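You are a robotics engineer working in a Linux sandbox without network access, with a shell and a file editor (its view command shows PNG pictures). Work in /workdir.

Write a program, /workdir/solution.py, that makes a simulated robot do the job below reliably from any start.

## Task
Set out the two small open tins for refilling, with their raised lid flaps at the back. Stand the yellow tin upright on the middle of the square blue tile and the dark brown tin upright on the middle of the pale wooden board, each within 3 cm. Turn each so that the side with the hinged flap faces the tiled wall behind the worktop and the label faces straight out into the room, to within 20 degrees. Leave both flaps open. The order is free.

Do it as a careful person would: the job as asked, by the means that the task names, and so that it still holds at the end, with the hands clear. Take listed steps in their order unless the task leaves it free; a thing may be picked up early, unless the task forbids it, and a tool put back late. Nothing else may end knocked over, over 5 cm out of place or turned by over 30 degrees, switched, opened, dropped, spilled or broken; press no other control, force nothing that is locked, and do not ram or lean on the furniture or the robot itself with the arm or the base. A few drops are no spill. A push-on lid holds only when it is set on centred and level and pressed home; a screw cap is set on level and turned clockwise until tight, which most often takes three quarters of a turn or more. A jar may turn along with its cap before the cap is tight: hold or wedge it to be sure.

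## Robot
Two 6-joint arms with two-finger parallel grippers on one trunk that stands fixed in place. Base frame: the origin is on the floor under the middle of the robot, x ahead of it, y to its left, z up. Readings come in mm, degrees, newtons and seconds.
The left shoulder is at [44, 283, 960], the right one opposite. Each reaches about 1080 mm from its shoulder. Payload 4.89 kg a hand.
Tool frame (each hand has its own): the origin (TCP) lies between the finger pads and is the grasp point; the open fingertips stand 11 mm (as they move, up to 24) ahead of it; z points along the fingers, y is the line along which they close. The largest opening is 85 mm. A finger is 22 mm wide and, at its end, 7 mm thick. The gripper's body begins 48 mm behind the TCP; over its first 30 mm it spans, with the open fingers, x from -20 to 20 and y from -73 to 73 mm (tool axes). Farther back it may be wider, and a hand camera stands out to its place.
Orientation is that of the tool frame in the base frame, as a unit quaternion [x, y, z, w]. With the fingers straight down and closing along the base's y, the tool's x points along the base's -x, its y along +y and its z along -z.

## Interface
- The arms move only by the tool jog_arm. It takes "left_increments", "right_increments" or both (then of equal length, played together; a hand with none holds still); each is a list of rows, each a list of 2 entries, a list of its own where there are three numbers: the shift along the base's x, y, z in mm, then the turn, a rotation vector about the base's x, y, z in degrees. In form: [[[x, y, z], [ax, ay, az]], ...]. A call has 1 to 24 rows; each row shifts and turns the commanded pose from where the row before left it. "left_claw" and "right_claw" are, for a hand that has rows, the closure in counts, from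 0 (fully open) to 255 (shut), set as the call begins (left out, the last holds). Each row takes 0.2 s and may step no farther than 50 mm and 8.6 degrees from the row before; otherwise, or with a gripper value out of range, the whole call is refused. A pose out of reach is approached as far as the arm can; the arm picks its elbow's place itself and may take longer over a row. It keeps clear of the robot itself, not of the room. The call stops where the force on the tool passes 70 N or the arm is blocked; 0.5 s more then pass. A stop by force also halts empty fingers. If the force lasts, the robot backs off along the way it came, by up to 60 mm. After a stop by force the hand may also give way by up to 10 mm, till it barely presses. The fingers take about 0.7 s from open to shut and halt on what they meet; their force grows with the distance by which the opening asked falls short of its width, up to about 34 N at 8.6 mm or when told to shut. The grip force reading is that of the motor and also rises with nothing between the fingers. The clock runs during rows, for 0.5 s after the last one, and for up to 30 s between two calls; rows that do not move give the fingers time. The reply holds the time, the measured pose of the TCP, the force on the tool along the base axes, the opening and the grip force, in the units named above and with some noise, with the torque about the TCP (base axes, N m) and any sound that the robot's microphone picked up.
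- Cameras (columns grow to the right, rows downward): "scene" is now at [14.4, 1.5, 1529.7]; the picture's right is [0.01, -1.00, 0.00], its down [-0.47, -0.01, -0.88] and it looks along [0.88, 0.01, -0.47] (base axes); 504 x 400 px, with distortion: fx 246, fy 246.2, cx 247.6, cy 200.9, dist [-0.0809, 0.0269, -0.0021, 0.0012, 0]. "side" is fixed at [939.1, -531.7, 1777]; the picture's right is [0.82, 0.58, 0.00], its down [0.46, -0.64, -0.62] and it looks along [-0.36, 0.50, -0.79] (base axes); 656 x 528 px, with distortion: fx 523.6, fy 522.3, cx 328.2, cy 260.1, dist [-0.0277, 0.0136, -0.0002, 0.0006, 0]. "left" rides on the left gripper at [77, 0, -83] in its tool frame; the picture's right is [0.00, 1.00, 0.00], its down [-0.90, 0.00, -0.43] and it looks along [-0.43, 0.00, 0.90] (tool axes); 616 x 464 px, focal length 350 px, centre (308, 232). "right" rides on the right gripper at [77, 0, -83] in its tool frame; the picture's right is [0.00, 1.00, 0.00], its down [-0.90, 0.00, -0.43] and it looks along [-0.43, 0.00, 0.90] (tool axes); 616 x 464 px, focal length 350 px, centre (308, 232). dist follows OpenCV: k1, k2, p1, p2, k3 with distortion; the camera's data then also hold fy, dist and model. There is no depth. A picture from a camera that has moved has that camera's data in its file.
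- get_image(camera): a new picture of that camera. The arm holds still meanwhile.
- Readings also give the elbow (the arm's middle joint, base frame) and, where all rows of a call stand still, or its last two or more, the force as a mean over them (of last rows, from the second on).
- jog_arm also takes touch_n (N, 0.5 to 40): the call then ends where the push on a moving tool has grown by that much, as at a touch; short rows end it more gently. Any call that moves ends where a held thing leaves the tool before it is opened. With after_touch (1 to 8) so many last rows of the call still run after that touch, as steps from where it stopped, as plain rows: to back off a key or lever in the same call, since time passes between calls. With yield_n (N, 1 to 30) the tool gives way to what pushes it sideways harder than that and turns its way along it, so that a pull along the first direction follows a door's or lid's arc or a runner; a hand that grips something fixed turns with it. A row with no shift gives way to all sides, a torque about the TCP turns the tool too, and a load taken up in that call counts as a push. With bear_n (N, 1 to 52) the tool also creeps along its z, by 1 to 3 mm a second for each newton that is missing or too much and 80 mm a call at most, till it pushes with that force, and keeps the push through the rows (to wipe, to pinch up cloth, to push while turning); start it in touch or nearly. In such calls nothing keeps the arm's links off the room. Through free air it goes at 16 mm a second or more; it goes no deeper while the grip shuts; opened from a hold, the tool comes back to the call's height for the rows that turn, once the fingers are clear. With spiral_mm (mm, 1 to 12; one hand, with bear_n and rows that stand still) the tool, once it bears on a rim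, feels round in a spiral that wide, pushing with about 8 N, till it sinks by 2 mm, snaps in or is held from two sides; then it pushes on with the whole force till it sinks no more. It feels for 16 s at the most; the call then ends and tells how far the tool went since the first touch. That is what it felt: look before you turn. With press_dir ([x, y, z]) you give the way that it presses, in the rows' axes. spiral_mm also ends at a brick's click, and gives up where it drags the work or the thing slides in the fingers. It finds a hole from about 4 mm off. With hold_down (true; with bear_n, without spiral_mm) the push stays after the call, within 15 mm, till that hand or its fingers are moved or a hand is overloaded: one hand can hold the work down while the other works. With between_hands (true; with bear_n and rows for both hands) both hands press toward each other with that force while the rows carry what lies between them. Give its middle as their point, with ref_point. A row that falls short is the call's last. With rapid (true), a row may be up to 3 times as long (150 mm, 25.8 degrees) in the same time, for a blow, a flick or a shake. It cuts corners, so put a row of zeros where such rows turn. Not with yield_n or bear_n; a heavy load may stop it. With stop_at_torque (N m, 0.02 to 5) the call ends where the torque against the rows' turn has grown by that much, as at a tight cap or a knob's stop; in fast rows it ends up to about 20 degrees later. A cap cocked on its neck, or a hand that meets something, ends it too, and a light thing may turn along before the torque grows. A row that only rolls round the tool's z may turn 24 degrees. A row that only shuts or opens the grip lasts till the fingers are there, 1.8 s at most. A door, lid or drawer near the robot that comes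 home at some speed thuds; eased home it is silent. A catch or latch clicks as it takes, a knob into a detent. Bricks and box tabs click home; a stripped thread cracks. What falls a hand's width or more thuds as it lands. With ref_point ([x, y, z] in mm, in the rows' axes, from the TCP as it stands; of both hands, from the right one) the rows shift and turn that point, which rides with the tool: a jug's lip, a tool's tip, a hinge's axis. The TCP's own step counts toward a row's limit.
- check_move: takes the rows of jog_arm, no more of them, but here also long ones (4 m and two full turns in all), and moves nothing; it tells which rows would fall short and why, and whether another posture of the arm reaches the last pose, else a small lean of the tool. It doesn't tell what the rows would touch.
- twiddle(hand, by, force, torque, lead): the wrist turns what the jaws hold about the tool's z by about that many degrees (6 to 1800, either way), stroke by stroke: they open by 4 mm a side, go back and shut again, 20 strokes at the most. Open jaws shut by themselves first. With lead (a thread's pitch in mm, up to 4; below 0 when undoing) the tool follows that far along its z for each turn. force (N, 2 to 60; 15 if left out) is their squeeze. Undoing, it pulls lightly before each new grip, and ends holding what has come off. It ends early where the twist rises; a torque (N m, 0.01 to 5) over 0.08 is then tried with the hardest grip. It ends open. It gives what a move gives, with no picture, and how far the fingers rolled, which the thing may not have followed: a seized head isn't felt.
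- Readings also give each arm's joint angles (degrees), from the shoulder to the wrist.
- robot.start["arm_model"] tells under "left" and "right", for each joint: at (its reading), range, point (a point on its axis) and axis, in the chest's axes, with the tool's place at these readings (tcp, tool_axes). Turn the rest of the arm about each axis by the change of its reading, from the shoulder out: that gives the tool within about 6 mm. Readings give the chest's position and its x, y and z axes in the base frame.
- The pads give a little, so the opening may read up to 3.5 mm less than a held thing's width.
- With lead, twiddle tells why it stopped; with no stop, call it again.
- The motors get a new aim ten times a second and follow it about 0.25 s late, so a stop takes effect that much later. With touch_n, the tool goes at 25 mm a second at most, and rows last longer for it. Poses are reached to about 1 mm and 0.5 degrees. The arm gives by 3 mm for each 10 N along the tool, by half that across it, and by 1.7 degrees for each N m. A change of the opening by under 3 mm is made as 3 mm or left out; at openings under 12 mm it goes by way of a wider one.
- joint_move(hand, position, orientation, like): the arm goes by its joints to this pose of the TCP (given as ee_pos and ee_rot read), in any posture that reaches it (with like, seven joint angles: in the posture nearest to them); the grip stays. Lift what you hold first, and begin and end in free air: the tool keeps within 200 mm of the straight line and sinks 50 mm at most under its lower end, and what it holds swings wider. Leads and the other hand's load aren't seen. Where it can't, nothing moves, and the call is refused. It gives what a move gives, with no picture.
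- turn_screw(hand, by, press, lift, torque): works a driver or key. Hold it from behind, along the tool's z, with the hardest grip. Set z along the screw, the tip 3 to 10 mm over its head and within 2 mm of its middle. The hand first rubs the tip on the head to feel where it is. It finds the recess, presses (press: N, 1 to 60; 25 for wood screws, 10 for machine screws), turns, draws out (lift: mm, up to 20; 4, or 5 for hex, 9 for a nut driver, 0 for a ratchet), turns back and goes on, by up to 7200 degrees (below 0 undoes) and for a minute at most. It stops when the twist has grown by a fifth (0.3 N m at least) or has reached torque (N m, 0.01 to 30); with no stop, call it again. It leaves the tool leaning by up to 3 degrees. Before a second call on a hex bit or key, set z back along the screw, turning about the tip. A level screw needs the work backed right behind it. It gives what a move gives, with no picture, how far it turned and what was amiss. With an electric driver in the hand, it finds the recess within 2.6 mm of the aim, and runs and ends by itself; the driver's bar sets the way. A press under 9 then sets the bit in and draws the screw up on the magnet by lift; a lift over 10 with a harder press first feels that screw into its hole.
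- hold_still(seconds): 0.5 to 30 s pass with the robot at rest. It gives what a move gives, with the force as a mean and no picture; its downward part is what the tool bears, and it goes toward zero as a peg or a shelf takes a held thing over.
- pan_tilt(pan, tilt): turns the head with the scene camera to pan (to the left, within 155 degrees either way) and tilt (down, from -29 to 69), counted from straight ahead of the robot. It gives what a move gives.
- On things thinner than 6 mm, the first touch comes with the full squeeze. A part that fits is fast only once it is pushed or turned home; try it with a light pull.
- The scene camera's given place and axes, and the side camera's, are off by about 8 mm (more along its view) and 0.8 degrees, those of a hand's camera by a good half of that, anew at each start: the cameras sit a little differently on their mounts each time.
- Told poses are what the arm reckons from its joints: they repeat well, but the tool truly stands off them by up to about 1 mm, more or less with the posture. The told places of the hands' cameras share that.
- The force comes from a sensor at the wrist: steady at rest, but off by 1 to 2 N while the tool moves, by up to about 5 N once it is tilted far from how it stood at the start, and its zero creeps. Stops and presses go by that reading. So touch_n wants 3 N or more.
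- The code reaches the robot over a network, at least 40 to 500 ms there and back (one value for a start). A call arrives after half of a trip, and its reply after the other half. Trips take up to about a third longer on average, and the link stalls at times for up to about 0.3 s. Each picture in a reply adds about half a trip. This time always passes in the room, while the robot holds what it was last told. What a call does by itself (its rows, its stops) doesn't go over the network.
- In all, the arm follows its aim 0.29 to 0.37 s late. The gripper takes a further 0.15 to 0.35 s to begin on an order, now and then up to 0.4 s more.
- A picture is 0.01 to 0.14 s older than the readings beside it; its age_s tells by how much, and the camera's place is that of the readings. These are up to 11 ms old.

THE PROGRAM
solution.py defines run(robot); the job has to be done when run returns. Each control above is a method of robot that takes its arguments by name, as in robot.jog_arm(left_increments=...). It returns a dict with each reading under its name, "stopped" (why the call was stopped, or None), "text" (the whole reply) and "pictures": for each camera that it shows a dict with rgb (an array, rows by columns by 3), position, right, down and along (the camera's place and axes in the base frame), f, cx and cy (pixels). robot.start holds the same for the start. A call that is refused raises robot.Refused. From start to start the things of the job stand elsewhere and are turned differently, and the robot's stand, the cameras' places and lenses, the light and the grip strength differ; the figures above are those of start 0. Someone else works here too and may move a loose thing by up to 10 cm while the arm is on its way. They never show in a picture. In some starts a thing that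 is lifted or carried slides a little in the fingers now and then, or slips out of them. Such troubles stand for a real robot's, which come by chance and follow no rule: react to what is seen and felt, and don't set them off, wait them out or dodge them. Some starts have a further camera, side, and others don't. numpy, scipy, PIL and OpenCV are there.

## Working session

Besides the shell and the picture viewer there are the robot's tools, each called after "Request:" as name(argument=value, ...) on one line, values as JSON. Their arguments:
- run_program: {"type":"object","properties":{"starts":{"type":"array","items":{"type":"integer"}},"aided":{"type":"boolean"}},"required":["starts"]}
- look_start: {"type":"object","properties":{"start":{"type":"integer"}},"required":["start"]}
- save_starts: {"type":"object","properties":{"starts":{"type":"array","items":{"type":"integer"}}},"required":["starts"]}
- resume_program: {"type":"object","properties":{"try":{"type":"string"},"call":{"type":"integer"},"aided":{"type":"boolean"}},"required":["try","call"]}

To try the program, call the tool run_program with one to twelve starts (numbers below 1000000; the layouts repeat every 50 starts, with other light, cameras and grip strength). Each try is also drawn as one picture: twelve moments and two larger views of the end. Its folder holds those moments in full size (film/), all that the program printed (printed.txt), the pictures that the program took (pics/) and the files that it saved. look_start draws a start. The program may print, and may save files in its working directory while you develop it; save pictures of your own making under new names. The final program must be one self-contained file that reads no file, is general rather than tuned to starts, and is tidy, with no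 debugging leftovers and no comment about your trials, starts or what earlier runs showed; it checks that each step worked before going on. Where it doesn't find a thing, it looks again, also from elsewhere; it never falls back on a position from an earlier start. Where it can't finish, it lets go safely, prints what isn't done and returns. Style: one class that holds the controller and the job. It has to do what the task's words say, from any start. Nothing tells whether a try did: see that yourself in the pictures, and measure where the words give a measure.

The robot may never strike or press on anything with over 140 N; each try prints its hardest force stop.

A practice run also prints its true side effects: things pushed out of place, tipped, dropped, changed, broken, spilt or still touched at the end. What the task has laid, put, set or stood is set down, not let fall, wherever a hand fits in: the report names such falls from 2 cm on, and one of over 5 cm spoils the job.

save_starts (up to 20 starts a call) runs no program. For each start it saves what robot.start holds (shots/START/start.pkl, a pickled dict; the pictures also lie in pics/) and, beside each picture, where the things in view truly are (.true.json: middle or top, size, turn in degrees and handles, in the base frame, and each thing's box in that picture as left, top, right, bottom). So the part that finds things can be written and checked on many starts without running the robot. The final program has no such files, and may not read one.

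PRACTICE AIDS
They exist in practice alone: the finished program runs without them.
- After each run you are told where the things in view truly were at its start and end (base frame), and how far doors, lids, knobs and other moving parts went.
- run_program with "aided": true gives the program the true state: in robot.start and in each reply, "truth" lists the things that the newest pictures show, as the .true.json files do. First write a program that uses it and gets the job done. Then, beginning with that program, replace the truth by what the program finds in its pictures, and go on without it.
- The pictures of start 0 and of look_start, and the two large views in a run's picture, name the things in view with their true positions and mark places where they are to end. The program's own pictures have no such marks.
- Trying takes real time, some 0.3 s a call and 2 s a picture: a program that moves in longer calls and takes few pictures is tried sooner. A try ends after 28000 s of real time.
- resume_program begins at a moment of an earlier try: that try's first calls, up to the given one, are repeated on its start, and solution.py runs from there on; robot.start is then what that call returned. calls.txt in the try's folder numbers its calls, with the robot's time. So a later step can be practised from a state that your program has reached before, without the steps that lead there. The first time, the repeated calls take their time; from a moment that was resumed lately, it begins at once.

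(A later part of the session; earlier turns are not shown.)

Request:
run_program(starts=[13,18,1,6,25,16,9,24,3,20,27,29], aided=false)

```text
start 13: the program ran to its end; ended at 140 s after 60 calls; force stops 0; side effects: none; picture: runs/014_start13/film.png
truly, at the start (base frame, mm): kitchen caddy middle [794.0, 411.0, 955.0], turned -47.0 degrees; floured board middle [860.0, 20.0, 906.0], turned 180.0 degrees; kitchen caddy middle [848.0, -399.0, 955.0], turned 178.0 degrees; tile trivet middle [966.0, -209.0, 906.0], turned -81.0 degrees; kitchen caddy lid middle [846.0, -459.0, 1056.0], turned to 105.0 degrees (shut 0.0, open 105.0)
truly, at the end (base frame, mm): kitchen caddy middle [866.0, 24.0, 967.0], turned -90.0 degrees; floured board middle [860.0, 20.0, 906.0], turned 180.0 degrees; kitchen caddy middle [973.0, -207.0, 967.0], turned -90.0 degrees; tile trivet middle [966.0, -209.0, 906.0], turned -81.0 degrees
truly, parts that move: kitchen caddy lid turns from 0 (shut) to 105 (open) degrees: 105 at the start, 105 to 105 on the way, 105 at the end; kitchen caddy lid turns from 0 (shut) to 105 (open) degrees: 105 at the start, 105 to 105 on the way, 105 at the end; capsule coffee machine power button slides from 0 (shut) to 4 (open) mm: -0 at the start, -0 to -0 on the way, -0 at the end; capsule coffee machine brew lever turns from -24 (shut) to 24 (open) degrees: -24 at the start, -24 to -24 on the way, -24 at the end; microwave time dial turns from 0 (shut) to 330 (open) degrees: 0 at the start, 0 to 0 on the way, 0 at the end; capsule coffee machine lid turns from 0 (shut) to 80 (open) degrees: -0 at the start, -0 to -0 on the way, -0 at the end; microwave start button slides from 0 (shut) to 2 (open) mm: -0 at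 the start, -0 to -0 on the way, -0 at the end; kitchen caddy lid turns from 0 (shut) to 105 (open) degrees: 105 at the start, 105 to 105 on the way, 105 at the end
Done: the yellow tin stands on the tile.
Done: the brown tin stands on the board.

start 18: the program ran to its end; ended at 271 s after 131 calls; force stops 0; side effects: none; picture: runs/014_start18/film.png
truly, at the start (base frame, mm): kitchen caddy middle [689.0, 325.0, 955.0], turned -106.0 degrees; floured board middle [810.0, 20.0, 906.0], turned 180.0 degrees; kitchen caddy middle [911.0, -242.0, 955.0], turned 94.0 degrees; tile trivet middle [727.0, -213.0, 906.0], turned -175.0 degrees; kitchen caddy lid middle [746.0, 308.0, 1056.0], turned to 105.0 degrees (shut 0.0, open 105.0); kitchen caddy lid middle [852.0, -247.0, 1056.0], turned to 105.0 degrees (shut 0.0, open 105.0); capsule coffee machine brew lever middle [913.0, 311.0, 1123.0], turned to -24.0 degrees (shut -24.0, open 24.0); capsule coffee machine power button middle [921.0, 377.0, 1128.0], slid to -0.0 (shut 0.0, open 4.0)
truly, at the end (base frame, mm): kitchen caddy middle [810.0, 25.0, 967.0], turned -90.0 degrees; floured board middle [810.0, 20.0, 906.0], turned 180.0 degrees; kitchen caddy middle [306.0, -43.0, 55.0], turned 42.0 degrees; tile trivet middle [727.0, -213.0, 906.0], turned -175.0 degrees; capsule coffee machine brew lever middle [913.0, 311.0, 1123.0], turned to -24.0 degrees (shut -24.0, open 24.0)
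truly, parts that move: kitchen caddy lid turns from 0 (shut) to 105 (open) degrees: 105 at the start, 105 to 105 on the way, 105 at the end; kitchen caddy lid turns from 0 (shut) to 105 (open) degrees: 105 at the start, 105 to 105 on the way, 105 at the end; capsule coffee machine brew lever turns from -24 (shut) to 24 (open) degrees: -24 at the start, -24 to -24 on the way, -24 at the end; capsule coffee machine power button slides from 0 (shut) to 4 (open) mm: -0 at the start, -0 to -0 on the way, -0 at the end; microwave time dial turns from 0 (shut) to 330 (open) degrees: 0 at the start, 0 to 0 on the way, 0 at the end; capsule coffee machine lid turns from 0 (shut) to 80 (open) degrees: -0 at the start, -0 to -0 on the way, -0 at the end; kitchen caddy lid turns from 0 (shut) to 105 (open) degrees: 105 at the start, 105 to 105 on the way, 105 at the end; kitchen caddy lid turns from 0 (shut) to 105 (open) degrees: 105 at the start, 105 to 105 on the way, 105 at the end
The yellow tin did not arrive in the fingers; looking again.
Not done: the yellow tin on the tile; it or its place was not found.
Done: the brown tin stands on the board.

start 1: the program ran to its end; ended at 177 s after 82 calls; force stops 0; side effects: none; picture: runs/014_start1/film.png
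truly, at the start (base frame, mm): kitchen caddy middle [756.0, 375.0, 955.0], turned -167.0 degrees; floured board middle [860.0, 20.0, 906.0], turned 180.0 degrees; kitchen caddy middle [889.0, -444.0, 955.0], turned -91.0 degrees; tile trivet middle [920.0, -209.0, 906.0], turned 79.0 degrees; kitchen caddy lid middle [770.0, 317.0, 1056.0], turned to 105.0 degrees (shut 0.0, open 105.0); kitchen caddy lid middle [948.0, -445.0, 1056.0], turned to 105.0 degrees (shut 0.0, open 105.0); gas cooker oven lamp button middle [659.0, -555.0, 822.0], slid to -0.0 (shut 0.0, open 4.0)
truly, at the end (base frame, mm): kitchen caddy middle [859.0, 24.0, 967.0], turned -90.0 degrees; floured board middle [860.0, 20.0, 906.0], turned 180.0 degrees; kitchen caddy middle [919.0, -207.0, 967.0], turned -90.0 degrees; tile trivet middle [920.0, -209.0, 906.0], turned 79.0 degrees
truly, parts that move: kitchen caddy lid turns from 0 (shut) to 105 (open) degrees: 105 at the start, 105 to 105 on the way, 105 at the end; kitchen caddy lid turns from 0 (shut) to 105 (open) degrees: 105 at the start, 105 to 105 on the way, 105 at the end; gas cooker oven lamp button slides from 0 (shut) to 4 (open) mm: -0 at the start, -0 to -0 on the way, -0 at the end; kitchen caddy lid turns from 0 (shut) to 105 (open) degrees: 105 at the start, 104.9 to 105 on the way, 105 at the end; capsule coffee machine power button slides from 0 (shut) to 4 (open) mm: -0 at the start, -0 to -0 on the way, -0 at the end; capsule coffee machine brew lever turns from -24 (shut) to 24 (open) degrees: -24 at the start, -24 to -24 on the way, -24 at the end; microwave time dial turns from 0 (shut) to 330 (open) degrees: 0 at the start, 0 to 0 on the way, 0 at the end; capsule coffee machine lid turns from 0 (shut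) to 80 (open) degrees: -0 at the start, -0 to -0 on the way, -0 at the end
The hand did not meet the yellow tin where it was seen; looking again.
The brown tin did not arrive in the fingers; looking again.
Done: the yellow tin stands on the tile.
Done: the brown tin stands on the board.

start 6: the program ran to its end; ended at 170 s after 83 calls; force stops 0; side effects: none; picture: runs/014_start6/film.png
truly, at the start (base frame, mm): kitchen caddy middle [768.0, 343.0, 955.0], turned 84.0 degrees; floured board middle [860.0, 20.0, 906.0], turned 180.0 degrees; kitchen caddy middle [784.0, -438.0, 955.0], turned -78.0 degrees; tile trivet middle [996.0, -282.0, 906.0], turned 115.0 degrees; kitchen caddy lid middle [709.0, 349.0, 1056.0], turned to 105.0 degrees (shut 0.0, open 105.0); kitchen caddy lid middle [842.0, -426.0, 1056.0], turned to 105.0 degrees (shut 0.0, open 105.0)
truly, at the end (base frame, mm): kitchen caddy middle [855.0, 21.0, 967.0], turned -90.0 degrees; floured board middle [860.0, 20.0, 906.0], turned 180.0 degrees; kitchen caddy middle [1000.0, -284.0, 967.0], turned -90.0 degrees; tile trivet middle [996.0, -282.0, 906.0], turned 115.0 degrees
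truly, parts that move: kitchen caddy lid turns from 0 (shut) to 105 (open) degrees: 105 at the start, 105 to 105 on the way, 105 at the end; kitchen caddy lid turns from 0 (shut) to 105 (open) degrees: 105 at the start, 105 to 105 on the way, 105 at the end; capsule coffee machine brew lever turns from -24 (shut) to 24 (open) degrees: -24 at the start, -24 to -24 on the way, -24 at the end; capsule coffee machine power button slides from 0 (shut) to 4 (open) mm: -0 at the start, -0 to -0 on the way, -0 at the end; microwave time dial turns from 0 (shut) to 330 (open) degrees: 0 at the start, 0 to 0 on the way, 0 at the end; capsule coffee machine lid turns from 0 (shut) to 80 (open) degrees: -0 at the start, -0 to -0 on the way, -0 at the end; gas cooker oven lamp button slides from 0 (shut) to 4 (open) mm: -0 at the start, -0 to -0 on the way, -0 at the end; gas cooker large ring knob turns from 0 (shut) to 160 (open) degrees: -0 at the start, -0 to -0 on the way, -0 at the end
The yellow tin did not arrive in the fingers; looking again.
The hand did not meet the yellow tin where it was seen; looking again.
Done: the yellow tin stands on the tile.
Done: the brown tin stands on the board.

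start 25: the program ran to its end; ended at 249 s after 113 calls; force stops 0; side effects: none; picture: runs/014_start25/film.png
truly, at the start (base frame, mm): kitchen caddy middle [761.0, 337.0, 955.0], turned 75.0 degrees; floured board middle [860.0, 20.0, 906.0], turned 180.0 degrees; kitchen caddy middle [838.0, -417.0, 955.0], turned 100.0 degrees; tile trivet middle [986.0, -185.0, 906.0], turned 175.0 degrees; kitchen caddy lid middle [779.0, -427.0, 1056.0], turned to 105.0 degrees (shut 0.0, open 105.0); kitchen caddy lid middle [704.0, 352.0, 1056.0], turned to 105.0 degrees (shut 0.0, open 105.0); gas cooker oven lamp button middle [659.0, -555.0, 822.0], slid to -0.0 (shut 0.0, open 4.0)
truly, at the end (base frame, mm): kitchen caddy middle [855.0, 21.0, 967.0], turned -90.0 degrees; floured board middle [860.0, 20.0, 906.0], turned 180.0 degrees; kitchen caddy middle [984.0, -185.0, 967.0], turned -90.0 degrees; tile trivet middle [986.0, -185.0, 906.0], turned 175.0 degrees
truly, parts that move: kitchen caddy lid turns from 0 (shut) to 105 (open) degrees: 105 at the start, 105 to 105 on the way, 105 at the end; kitchen caddy lid turns from 0 (shut) to 105 (open) degrees: 105 at the start, 105 to 105 on the way, 105 at the end; gas cooker oven lamp button slides from 0 (shut) to 4 (open) mm: -0 at the start, -0 to -0 on the way, -0 at the end; capsule coffee machine brew lever turns from -24 (shut) to 24 (open) degrees: -24 at the start, -24 to -24 on the way, -24 at the end; capsule coffee machine power button slides from 0 (shut) to 4 (open) mm: -0 at the start, -0 to -0 on the way, -0 at the end; microwave time dial turns from 0 (shut) to 330 (open) degrees: 0 at the start, 0 to 0 on the way, 0 at the end; capsule coffee machine lid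 turns from 0 (shut) to 80 (open) degrees: -0 at the start, -0 to -0 on the way, -0 at the end; gas cooker large ring knob turns from 0 (shut) to 160 (open) degrees: 0 at the start, 0 to 0 on the way, 0 at the end
The yellow tin did not arrive in the fingers; looking again.
The yellow tin did not arrive in the fingers; looking again.
The yellow tin did not arrive in the fingers; looking again.
Done: the yellow tin stands on the tile.
Done: the brown tin stands on the board.

start 16: the program ran to its end; ended at 171 s after 93 calls; force stops 0; side effects: none; picture: runs/014_start16/film.png
truly, at the start (base frame, mm): kitchen caddy middle [766.0, 193.0, 955.0], turned 122.0 degrees; floured board middle [824.0, -16.0, 906.0], turned -179.0 degrees; kitchen caddy middle [751.0, -383.0, 955.0], turned -131.0 degrees; tile trivet middle [958.0, -338.0, 906.0], turned -131.0 degrees; kitchen caddy lid middle [796.0, -422.0, 1056.0], turned to 105.0 degrees (shut 0.0, open 105.0)
truly, at the end (base frame, mm): kitchen caddy middle [825.0, -18.0, 967.0], turned -90.0 degrees; floured board middle [824.0, -16.0, 906.0], turned -179.0 degrees; kitchen caddy middle [954.0, -340.0, 967.0], turned -90.0 degrees; tile trivet middle [958.0, -338.0, 906.0], turned -131.0 degrees
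truly, parts that move: kitchen caddy lid turns from 0 (shut) to 105 (open) degrees: 105 at the start, 105 to 105 on the way, 105 at the end; kitchen caddy lid turns from 0 (shut) to 105 (open) degrees: 105 at the start, 105 to 105 on the way, 105 at the end; kitchen caddy lid turns from 0 (shut) to 105 (open) degrees: 105 at the start, 105 to 105 on the way, 105 at the end; capsule coffee machine brew lever turns from -24 (shut) to 24 (open) degrees: -24 at the start, -24 to -24 on the way, -24 at the end; capsule coffee machine power button slides from 0 (shut) to 4 (open) mm: -0 at the start, -0 to -0 on the way, -0 at the end; capsule coffee machine lid turns from 0 (shut) to 80 (open) degrees: -0 at the start, -0 to -0 on the way, -0 at the end; gas cooker oven lamp button slides from 0 (shut) to 4 (open) mm: -0 at the start, -0 to -0 on the way, -0 at the end; gas cooker large ring knob turns from 0 (shut) to 160 (open) degrees: -0 at the start, -0 to -0 on the way, -0 at the end
The yellow tin did not arrive in the fingers; looking again.
The brown tin did not arrive in the fingers; looking again.
Done: the yellow tin stands on the tile.
Done: the brown tin stands on the board.

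start 9: the program ran to its end; ended at 159 s after 78 calls; force stops 0; side effects: none; picture: runs/014_start9/film.png
truly, at the start (base frame, mm): kitchen caddy middle [745.0, 215.0, 955.0], turned -105.0 degrees; floured board middle [860.0, -30.0, 906.0], turned -180.0 degrees; kitchen caddy middle [897.0, -455.0, 955.0], turned 85.0 degrees; tile trivet middle [778.0, -245.0, 906.0], turned 105.0 degrees; kitchen caddy lid middle [802.0, 199.0, 1056.0], turned to 105.0 degrees (shut 0.0, open 105.0); kitchen caddy lid middle [838.0, -450.0, 1056.0], turned to 105.0 degrees (shut 0.0, open 105.0); capsule coffee machine brew lever middle [963.0, 261.0, 1123.0], turned to -24.0 degrees (shut -24.0, open 24.0)
truly, at the end (base frame, mm): kitchen caddy middle [853.0, -34.0, 967.0], turned -90.0 degrees; floured board middle [860.0, -30.0, 906.0], turned -180.0 degrees; kitchen caddy middle [777.0, -240.0, 967.0], turned -90.0 degrees; tile trivet middle [778.0, -245.0, 906.0], turned 105.0 degrees; kitchen caddy lid middle [836.0, -240.0, 1068.0], turned to 104.9 degrees (shut 0.0, open 105.0)
truly, parts that move: kitchen caddy lid turns from 0 (shut) to 105 (open) degrees: 105 at the start, 105 to 105 on the way, 105 at the end; kitchen caddy lid turns from 0 (shut) to 105 (open) degrees: 105 at the start, 105 to 105 on the way, 105 at the end; capsule coffee machine brew lever turns from -24 (shut) to 24 (open) degrees: -24 at the start, -24 to -24 on the way, -24 at the end; capsule coffee machine power button slides from 0 (shut) to 4 (open) mm: -0 at the start, -0 to -0 on the way, -0 at the end; capsule coffee machine lid turns from 0 (shut) to 80 (open) degrees: -0 at the start, -0 to -0 on the way, -0 at the end; kitchen caddy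 lid turns from 0 (shut) to 105 (open) degrees: 105 at the start, 105 to 105 on the way, 105 at the end; kitchen caddy lid turns from 0 (shut) to 105 (open) degrees: 105 at the start, 104.7 to 105 on the way, 104.7 at the end; gas cooker oven lamp button slides from 0 (shut) to 4 (open) mm: -0 at the start, -0 to -0 on the way, -0 at the end
Done: the yellow tin stands on the tile.
Done: the brown tin stands on the board.

start 24: the program ran to its end; ended at 185 s after 87 calls; force stops 0; side effects: none; picture: runs/014_start24/film.png
truly, at the start (base frame, mm): kitchen caddy middle [799.0, 377.0, 955.0], turned 161.0 degrees; floured board middle [824.0, 10.0, 906.0], turned 172.0 degrees; kitchen caddy middle [983.0, -384.0, 955.0], turned 127.0 degrees; tile trivet middle [860.0, -210.0, 906.0], turned -104.0 degrees; kitchen caddy lid middle [780.0, 321.0, 1056.0], turned to 105.0 degrees (shut 0.0, open 105.0)
truly, at the end (base frame, mm): kitchen caddy middle [822.0, 8.0, 967.0], turned -90.0 degrees; floured board middle [824.0, 10.0, 906.0], turned 172.0 degrees; kitchen caddy middle [858.0, -208.0, 967.0], turned -90.0 degrees; tile trivet middle [860.0, -210.0, 906.0], turned -104.0 degrees
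truly, parts that move: kitchen caddy lid turns from 0 (shut) to 105 (open) degrees: 105 at the start, 105 to 105 on the way, 105 at the end; capsule coffee machine power button slides from 0 (shut) to 4 (open) mm: -0 at the start, -0 to -0 on the way, -0 at the end; capsule coffee machine brew lever turns from -24 (shut) to 24 (open) degrees: -24 at the start, -24 to -24 on the way, -24 at the end; microwave time dial turns from 0 (shut) to 330 (open) degrees: 0 at the start, 0 to 0 on the way, 0 at the end; capsule coffee machine lid turns from 0 (shut) to 80 (open) degrees: -0 at the start, -0 to -0 on the way, -0 at the end; microwave start button slides from 0 (shut) to 2 (open) mm: -0 at the start, -0 to -0 on the way, -0 at the end; microwave stop button slides from 0 (shut) to 2 (open) mm: -0 at the start, -0 to -0 on the way, -0 at the end; kitchen caddy lid turns from 0 (shut) to 105 (open) degrees: 105 at the start, 105 to 105 on the way, 105 at the end
The hand did not meet the yellow tin where it was seen; looking again.
Done: the yellow tin stands on the tile.
Done: the brown tin stands on the board.

start 3: the program ran to its end; ended at 142 s after 78 calls; force stops 0; side effects: none; picture: runs/014_start3/film.png
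truly, at the start (base frame, mm): kitchen caddy middle [752.0, 276.0, 955.0], turned 22.0 degrees; floured board middle [810.0, 20.0, 906.0], turned 180.0 degrees; kitchen caddy middle [909.0, -391.0, 955.0], turned 96.0 degrees; tile trivet middle [751.0, -205.0, 906.0], turned 137.0 degrees; kitchen caddy lid middle [850.0, -397.0, 1056.0], turned to 105.0 degrees (shut 0.0, open 105.0); kitchen caddy lid middle [730.0, 331.0, 1056.0], turned to 105.0 degrees (shut 0.0, open 105.0); gas cooker oven lamp button middle [609.0, -555.0, 822.0], slid to -0.0 (shut 0.0, open 4.0); gas cooker large ring knob middle [602.0, -640.0, 834.0], turned to 0.0 degrees (shut 0.0, open 160.0)
truly, at the end (base frame, mm): kitchen caddy middle [807.0, 23.0, 967.0], turned -90.0 degrees; floured board middle [810.0, 20.0, 906.0], turned 180.0 degrees; kitchen caddy middle [753.0, -207.0, 967.0], turned -90.0 degrees; tile trivet middle [751.0, -205.0, 906.0], turned 137.0 degrees; kitchen caddy lid middle [812.0, -207.0, 1068.0], turned to 105.0 degrees (shut 0.0, open 105.0); capsule coffee machine brew lever middle [913.0, 311.0, 1123.0], turned to -24.0 degrees (shut -24.0, open 24.0)
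truly, parts that move: kitchen caddy lid turns from 0 (shut) to 105 (open) degrees: 105 at the start, 105 to 105 on the way, 105 at the end; kitchen caddy lid turns from 0 (shut) to 105 (open) degrees: 105 at the start, 105 to 105 on the way, 105 at the end; gas cooker oven lamp button slides from 0 (shut) to 4 (open) mm: -0 at the start, -0 to -0 on the way, -0 at the end; gas cooker large ring knob turns from 0 (shut) to 160 (open) degrees: 0 at the start, 0 to 0 on the way, 0 at the end; capsule coffee machine brew lever turns from -24 (shut) to 24 (open) degrees: -24 at the start, -24 to -24 on the way, -24 at the end; capsule coffee machine power button slides from 0 (shut) to 4 (open) mm: -0 at the start, -0 to -0 on the way, -0 at the end; capsule coffee machine lid turns from 0 (shut) to 80 (open) degrees: -0 at the start, -0 to -0 on the way, -0 at the end; microwave time dial turns from 0 (shut) to 330 (open) degrees: 0 at the start, 0 to 0 on the way, 0 at the end
Done: the yellow tin stands on the tile.
Done: the brown tin stands on the board.

start 20: the program ran to its end; ended at 174 s after 68 calls; force stops 0; side effects: none; picture: runs/014_start20/film.png
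truly, at the start (base frame, mm): kitchen caddy middle [715.0, 225.0, 955.0], turned 74.0 degrees; floured board middle [760.0, 20.0, 906.0], turned 180.0 degrees; kitchen caddy middle [656.0, -336.0, 955.0], turned -116.0 degrees; tile trivet middle [861.0, -197.0, 906.0], turned 10.0 degrees; kitchen caddy lid middle [658.0, 241.0, 1056.0], turned to 105.0 degrees (shut 0.0, open 105.0); kitchen caddy lid middle [709.0, -362.0, 1056.0], turned to 105.0 degrees (shut 0.0, open 105.0)
truly, at the end (base frame, mm): kitchen caddy middle [756.0, 24.0, 967.0], turned -90.0 degrees; floured board middle [760.0, 20.0, 906.0], turned 180.0 degrees; kitchen caddy middle [863.0, -199.0, 967.0], turned -90.0 degrees; tile trivet middle [861.0, -197.0, 906.0], turned 10.0 degrees; capsule coffee machine brew lever middle [863.0, 311.0, 1123.0], turned to -24.0 degrees (shut -24.0, open 24.0); capsule coffee machine power button middle [871.0, 377.0, 1128.0], slid to -0.0 (shut 0.0, open 4.0); kitchen caddy lid middle [815.0, 24.0, 1068.0], turned to 105.0 degrees (shut 0.0, open 105.0); capsule coffee machine lid middle [941.0, 345.0, 1187.0], turned to -0.0 degrees (shut 0.0, open 80.0)
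truly, parts that move: kitchen caddy lid turns from 0 (shut) to 105 (open) degrees: 105 at the start, 105 to 105 on the way, 105 at the end; kitchen caddy lid turns from 0 (shut) to 105 (open) degrees: 105 at the start, 105 to 105 on the way, 105 at the end; capsule coffee machine brew lever turns from -24 (shut) to 24 (open) degrees: -24 at the start, -24 to -24 on the way, -24 at the end; capsule coffee machine power button slides from 0 (shut) to 4 (open) mm: -0 at the start, -0 to -0 on the way, -0 at the end; capsule coffee machine lid turns from 0 (shut) to 80 (open) degrees: -0 at the start, -0 to -0 on the way, -0 at the end; microwave time dial turns from 0 (shut) to 330 (open) degrees: 0 at the start, 0 to 0 on the way, 0 at the end; gas cooker oven lamp button slides from 0 (shut) to 4 (open) mm: -0 at the start, -0 to -0 on the way, -0 at the end; kitchen caddy lid turns from 0 (shut) to 105 (open) degrees: 105 at the start, 105 to 105 on the way, 105 at the end
The hand did not meet the yellow tin where it was seen; looking again.
Done: the yellow tin stands on the tile.
Done: the brown tin stands on the board.

start 27: the program ran to its end; ended at 178 s after 75 calls; force stops 0; side effects: none; picture: runs/014_start27/film.png
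truly, at the start (base frame, mm): kitchen caddy middle [812.0, 383.0, 955.0], turned 51.0 degrees; floured board middle [841.0, -2.0, 906.0], turned 7.0 degrees; kitchen caddy middle [798.0, -430.0, 955.0], turned -137.0 degrees; tile trivet middle [993.0, -341.0, 906.0], turned 107.0 degrees; kitchen caddy lid middle [838.0, -474.0, 1056.0], turned to 105.0 degrees (shut 0.0, open 105.0)
truly, at the end (base frame, mm): kitchen caddy middle [835.0, 2.0, 967.0], turned -91.0 degrees; floured board middle [841.0, -2.0, 906.0], turned 7.0 degrees; kitchen caddy middle [1000.0, -341.0, 967.0], turned -91.0 degrees; tile trivet middle [993.0, -341.0, 906.0], turned 107.0 degrees
truly, parts that move: kitchen caddy lid turns from 0 (shut) to 105 (open) degrees: 105 at the start, 103.6 to 105 on the way, 103.8 at the end; kitchen caddy lid turns from 0 (shut) to 105 (open) degrees: 105 at the start, 105 to 105 on the way, 105 at the end; kitchen caddy lid turns from 0 (shut) to 105 (open) degrees: 105 at the start, 105 to 105 on the way, 105 at the end; capsule coffee machine power button slides from 0 (shut) to 4 (open) mm: -0 at the start, -0 to -0 on the way, -0 at the end; capsule coffee machine brew lever turns from -24 (shut) to 24 (open) degrees: -24 at the start, -24 to -24 on the way, -24 at the end; microwave time dial turns from 0 (shut) to 330 (open) degrees: 0 at the start, 0 to 0 on the way, 0 at the end; capsule coffee machine lid turns from 0 (shut) to 80 (open) degrees: -0 at the start, -0 to -0 on the way, -0 at the end; microwave start button slides from 0 (shut) to 2 (open) mm: -0 at the start, -0 to -0 on the way, -0 at the end
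The brown tin did not arrive in the fingers; looking again.
Done: the yellow tin stands on the tile.
Done: the brown tin stands on the board.

start 29: the program ran to its end; ended at 160 s after 77 calls; force stops 0; side effects: none; picture: runs/014_start29/film.png
truly, at the start (base frame, mm): kitchen caddy middle [758.0, 380.0, 955.0], turned -27.0 degrees; floured board middle [924.0, -7.0, 906.0], turned 90.0 degrees; kitchen caddy middle [886.0, -430.0, 955.0], turned -96.0 degrees; tile trivet middle [880.0, -220.0, 906.0], turned -180.0 degrees; kitchen caddy lid middle [784.0, 433.0, 1056.0], turned to 105.0 degrees (shut 0.0, open 105.0); capsule coffee machine brew lever middle [963.0, 311.0, 1123.0], turned to -24.0 degrees (shut -24.0, open 24.0); capsule coffee machine power button middle [971.0, 377.0, 1128.0], slid to -0.0 (shut 0.0, open 4.0)
truly, at the end (base frame, mm): kitchen caddy middle [920.0, -3.0, 967.0], turned -90.0 degrees; floured board middle [924.0, -7.0, 906.0], turned 90.0 degrees; kitchen caddy middle [876.0, -219.0, 967.0], turned -90.0 degrees; tile trivet middle [880.0, -220.0, 906.0], turned 180.0 degrees
truly, parts that move: kitchen caddy lid turns from 0 (shut) to 105 (open) degrees: 105 at the start, 104.6 to 105 on the way, 104.6 at the end; capsule coffee machine brew lever turns from -24 (shut) to 24 (open) degrees: -24 at the start, -24 to -24 on the way, -24 at the end; capsule coffee machine power button slides from 0 (shut) to 4 (open) mm: -0 at the start, -0 to -0 on the way, -0 at the end; microwave time dial turns from 0 (shut) to 330 (open) degrees: 0 at the start, 0 to 0 on the way, 0 at the end; capsule coffee machine lid turns from 0 (shut) to 80 (open) degrees: -0 at the start, -0 to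 -0 on the way, -0 at the end; kitchen caddy lid turns from 0 (shut) to 105 (open) degrees: 105 at the start, 105 to 105 on the way, 105 at the end; gas cooker large ring knob turns from 0 (shut) to 160 (open) degrees: 0 at the start, 0 to 0 on the way, 0 at the end; gas cooker second ring knob turns from 0 (shut) to 160 (open) degrees: 0 at the start, 0 to 0 on the way, 0 at the end
The brown tin did not arrive in the fingers; looking again.
Done: the yellow tin stands on the tile.
Done: the brown tin stands on the board.
```

```bash
cd /workdir && cat runs/014_start18/dev.txt | cut -c1-220 | head -120; ls runs/014_start18 runs/014_start18/film
```

```text
    jog_arm right 6 {'right_claw': 0} t 2.0 [579.5, -300.2, 1379.8] F [0.4, -0.3, 2.0] w 85.2 
    jog_arm left 5 {'left_claw': 0} t 3.8 [580.4, 200.9, 1379.9] F [0.1, -0.1, -0.7] w 85.2 
    pic 0
      mount [ 3.4  -4.38 -3.11]
      fit worktop front 1 1953 [638. 144. 900.   0.] None s 0.86 m 0.40 w 0.86
      fit brown tin 1 64350 [691. 326. 906. -16.] 15.0 s 0.82 m 0.21 w 0.82
    jog_arm left 5 {} t 6.8 [560.3, 325.2, 1260.0] F [-0.3, -0.2, 0.1] w 85.2 
    pic 1
      fit brown tin 2 64350 [690. 326. 906. -16.] 15.0 s 0.85 m 0.33 w 0.82
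      fit board 2 70200 [813.  20. 900.   0.] None s 1.07 m 0.29 w 1.02
      fit brown tin 2 1 [693. 326. 900. -16.] 15.0 s 0.86 m 0.86 w 0.82
    jog_arm left 5 {'left_claw': 0} t 10.6 [580.0, 200.6, 1379.6] F [-0.6, 0.3, -0.2] w 85.2 
    jog_arm right 1 {'right_claw': 0} t 11.6 [580.2, -299.7, 1380.7] F [0.4, -0.5, 2.2] w 85.2 
    pic 2
      mount [-1.18  2.01  1.3 ]
      fit worktop front 1 1953 [ 636. -197.  900.    0.] None s 0.81 m 0.40 w 0.81
      fit yellow tin 1 64350 [ 908. -243.  906. -175.] 15.0 s 0.73 m 0.20 w 0.73
    jog_arm right 6 {} t 14.6 [778.3, -242.5, 1260.0] F [0.5, -1.0, 3.0] w 85.2 
    pic 3
      fit yellow tin 2 64350 [ 908. -243.  906. -176.] 15.0 s 0.74 m 0.31 w 0.73
      fit tile 2 35100 [ 724. -214.  900.    5.] None s 0.94 m 0.51 w 0.66
      fit yellow tin 2 1 [ 912. -242.  900. -175.] 15.0 s 0.74 m 0.74 w 0.73
CHECK yellow tin it stands 190 mm from the middle and is turned by 175 degrees [ 911.72 -242.07  900.   -175.24] [ 724.1  -214.29  900.      4.86] 15.0
PLAN yellow tin (73, array([ 67., -32., 186.]), array([-0.26,  0.  , -0.97]), array([ 724., -214.,  958.,  -60.]))
    jog_arm right 14 {'right_claw': 135} t 20.1 [830.0, -217.4, 1164.5] F [0.6, -0.8, 1.5] w 40.4 
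    jog_arm right 2 {} t 21.3 [829.6, -217.4, 1133.2] F [0.6, -1.0, 2.9] w 40.4 
    pic 4
      fit yellow tin 1 9801 [ 912. -245.  900. -174.] 15.0 s 0.65 m 0.40 w 0.65
    jog_arm right 1 {} t 22.7 [829.6, -221.6, 1132.0] F [-0.1, -0.5, 2.3] w 40.4 
    jog_arm right 5 {'touch_n': 5} t 25.4 [841.1, -219.7, 1086.7] F [-0.4, -1.3, 2.9] w 40.4 
    hold_still right 0 {'seconds': 0.6} t 26.7 [841.1, -219.7, 1086.8] F [-0.19, -1.19, 2.92] w 40.4 
    jog_arm right 3 {'right_claw': 255} t 28.9 [841.1, -219.6, 1086.8] F [-0.18, -0.79, 3.01] w 8.0 
    jog_arm right 5 {} t 30.7 [841.6, -220.3, 1143.8] F [0.7, -0.6, -0.3] w 8.0 
    hold_still right 0 {'seconds': 0.6} t 32.0 [841.5, -220.3, 1143.8] F [0.46, -0.9, -0.22] w 8.0 
PICK_UP True
    jog_arm right 21 {'touch_n': 8} t 39.0 [730.6, -288.1, 1144.4] F [-0.1, -0.5, -2.5] w 8.0 
    jog_arm right 14 {'touch_n': 4} t 41.3 [730.4, -288.4, 1117.2] F [-0.5, -0.8, -2.7] w 8.0 STOP stopped in row 8 (right hand): the force on the tool changed by as much as was asked; the commanded pose now lies on the 
    jog_arm right 3 {'right_claw': 135} t 43.1 [730.5, -288.4, 1117.2] F [-0.41, -0.8, -0.7] w 40.0 
    jog_arm right 2 {} t 44.3 [733.3, -295.1, 1145.3] F [-0.6, -0.4, -0.6] w 40.0 
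    pic 5
      fit yellow tin 1 9801 [ 701. -225.  912.  -56.] 15.0 s 0.65 m 0.41 w 0.65
    jog_arm right 4 {} t 46.4 [684.5, -355.0, 1165.0] F [-0.8, -0.6, -0.4] w 40.0 
    jog_arm right 8 {'right_claw': 0} t 48.8 [579.5, -299.6, 1379.7] F [0.8, -0.7, 2.3] w 85.2 
    pic 6
      mount [-0.89  1.88  1.81]
      fit worktop front 1 1953 [ 634. -197.  900.    0.] None s 0.81 m 0.36 w 0.81
      fit yellow tin 1 64350 [ 706. -227.  906.  -56.] 15.0 s 0.82 m 0.18 w 0.82
    jog_arm right 4 {} t 51.5 [575.4, -227.3, 1260.5] F [0.1, -1.0, 2.7] w 85.2 
    pic 7
      fit yellow tin 2 64350 [ 705. -227.  906.  -56.] 15.0 s 0.84 m 0.21 w 0.82
      fit tile 2 35100 [ 724. -214.  900.    5.] None s 0.63 m 0.40 w 0.62
      fit yellow tin 2 1 [ 703. -227.  912.  -55.] 15.0 s 0.84 m 0.84 w 0.82
CHECK yellow tin it stands 24 mm from the middle and is turned by 55 degrees [ 702.89 -227.32  912.    -55.11] [ 723.5  -214.32  900.      5.1 ] 15.0
PLAN yellow tin (3, array([-44.,   0.,  98.]), array([ 0.,  0., -1.]), array([ 724., -214.,  958.,    0.]))
    jog_arm right 6 {'right_claw': 135} t 55.8 [678.3, -192.4, 1165.8] F [0.0, 0.0, 0.1] w 40.4 
    jog_arm right 5 {} t 57.7 [677.8, -191.1, 1057.3] F [-0.4, 0.1, 0.4] w 40.4 
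    pic 8
      fit yellow tin 1 9801 [ 703. -229.  912.  -56.] 15.0 s 0.76 m 0.50 w 0.76
    jog_arm right 1 {} t 60.0 [678.8, -191.1, 1058.0] F [-0.5, -0.1, -0.3] w 40.4 
    jog_arm right 5 {'touch_n': 5} t 62.7 [678.2, -192.2, 1009.6] F [-0.5, -0.1, 0.1] w 40.4 
    hold_still right 0 {'seconds': 0.6} t 64.0 [678.2, -192.2, 1009.8] F [-0.38, -0.04, 0.07] w 40.4 
    jog_arm right 3 {'right_claw': 255} t 66.2 [678.2, -192.2, 1009.7] F [-0.36, 0.16, 0.29] w 2.8 
    jog_arm right 4 {} t 67.8 [678.2, -192.6, 1056.1] F [0.1, -0.4, -0.5] w 0.0 
    hold_still right 0 {'seconds': 0.6} t 69.1 [678.2, -192.6, 1056.1] F [-0.1, -0.31, -0.03] w 0.0  thud, thud
PICK_UP False
The yellow tin did not arrive in the fingers; looking again.
    jog_arm right 3 {'right_claw': 135} t 71.1 [678.2, -192.6, 1056.1] F [-0.08, -0.31, -0.02] w 40.0 
    pic 9
      fit yellow tin 1 9801 [ 574. -328.  912.  -80.] 15.0 s 0.13 m 0.11 w 0.13
    jog_arm right 5 {} t 73.4 [678.1, -192.5, 1164.6] F [0.1, 0.3, -0.3] w 40.0 
    jog_arm right 7 {'right_claw': 0} t 75.6 [580.9, -300.6, 1380.5] F [0.2, -0.7, 1.8] w 85.2 
    pic 10
      mount [-1.91  1.86  1.9 ]
      fit worktop front 1 1953 [ 638. -197.  900.    0.] None s 0.80 m 0.36 w 0.80
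      fit yellow tin 1 64350 [1085.  -13.  906.    0.] 15.0 s 0.08 m 0.00 w 0.08
    jog_arm right 11 {} t 79.5 [790.8, -76.3, 1285.4] F [0.3, -1.3, 3.2] w 85.2 
    pic 11
      fit yellow tin 2 64350 [ 688.  -75.  906. -180.] 15.0 s 0.03 m 0.00 w 0.00
    jog_arm right 7 {} t 83.1 [581.9, -150.5, 1260.3] F [0.5, -2.2, 2.7] w 85.2 
    pic 12
      fit yellow tin 2 64350 [689. -72. 906. -86.] 15.0 s 0.11 m 0.09 w 0.01
    jog_arm right 15 {} t 88.4 [582.3, 3.1, 1260.2] F [0.5, -0.4, 2.2] w 85.2 
    pic 13
      fit yellow tin 2 64350 [ 774. -610.  906.    4.] 15.0 s 0.02 m 0.00 w 0.00
    jog_arm right 8 {'right_claw': 0} t 92.2 [540.4, -109.3, 1379.9] F [0.3, -0.1, 1.2] w 85.2 
    pic 14
      mount [-1.76  2.11  1.47]
      fit worktop front 1 1953 [636. -87. 900.   0.] None s 0.78 m 0.39 w 0.78
      fit yellow tin 1 64350 [743. -41. 906. -90.] 7.0 s 0.23 m 0.02 w 0.25
    jog_arm right 4 {} t 95.0 [611.8, -41.3, 1260.5] F [-0.2, -0.5, 3.2] w 85.2 
    pic 15
      fit yellow tin 2 64350 [689. -33. 906. -88.] -1.0 s 0.22 m 0.02 w 0.24
    jog_arm right 7 {} t 98.5 [584.1, -108.2, 1259.6] F [0.0, -1.6, 2.6] w 85.2 
    pic 16
      fit yellow tin 2 64350 [1069. -336.  906.  -23.] 15.0 s 0.05 m 0.04 w 0.00
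    jog_arm right 10 {} t 103.5 [850.4, -262.0, 1260.8] F [1.0, -0.1, 1.8] w 85.2 
    pic 17
      fit yellow tin 2 64350 [685. -61. 906. -89.] 15.0 s 0.12 m 0.09 w 0.00
    jog_arm right 11 {'right_claw': 0} t 108.9 [541.1, -489.8, 1378.4] F [-0.1, -0.5, 2.7] w 85.2 
    pic 18
      mount [-1.08  1.86  1.09]
      fit worktop front 1 1953 [ 638. -331.  900.    0.] None s 0.59 m 0.16 w 0.59
      fit yellow tin 1 64350 [1046. -202.  906.    1.] 15.0 s 0.03 m 0.00 w 0.03
    jog_arm right 12 {} t 113.2 [852.2, -201.7, 1260.3] F [0.0, -0.4, 2.9] w 85.2 
    pic 19
      fit yellow tin 2 64350 [1099. -897.  906.  -36.] 15.0 s 0.01 m 0.00 w 0.00
    jog_arm right 12 {} t 118.3 [850.6, -587.5, 1258.7] F [-0.2, -1.3, 2.7] w 85.2 
    pic 20
      fit yellow tin 2 64350 [ 838. -701.  906. -180.] 15.0 s 0.05 m 0.02 w 0.00
    jog_arm right 11 {} t 122.6 [731.4, -627.7, 1259.5] F [0.5, -0.5, 1.6] w 85.2 
    pic 21
      fit yellow tin 2 64350 [ 743. -232.  906. -176.] 15.0 s 0.04 m 0.01 w 0.00
    jog_arm right 10 {'right_claw': 0} t 127.5 [631.1, -300.0, 1419.9] F [-0.1, -1.1, 2.1] w 85.2 
    pic 22
      mount [-1.06  2.12  1.24]
      fit worktop front 1 1953 [ 635. -201.  900.    0.] None s 0.79 m 0.38 w 0.79
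      fit yellow tin 1 64350 [ 698.  -73.  906. -180.] 15.0 s 0.14 m 0.04 w 0.14
    jog_arm right 8 {} t 131.0 [568.6, -72.9, 1259.4] F [0.0, -1.4, 2.7] w 85.2 
    pic 23
      fit yellow tin 2 64350 [739. -36. 906.  88.] -20.0 s 0.05 m 0.01 w -0.02
runs/014_start18:
calls.txt
dev.txt
film
film.png
log.pkl
pics
printed.txt
solution.py

runs/014_start18/film:
00_0s.png
01_20s.png
02_39s.png
03_52s.png
04_69s.png
05_88s.png
06_109s.png
07_135s.png
08_162s.png
09_196s.png
10_233s.png
11_271s.png
```

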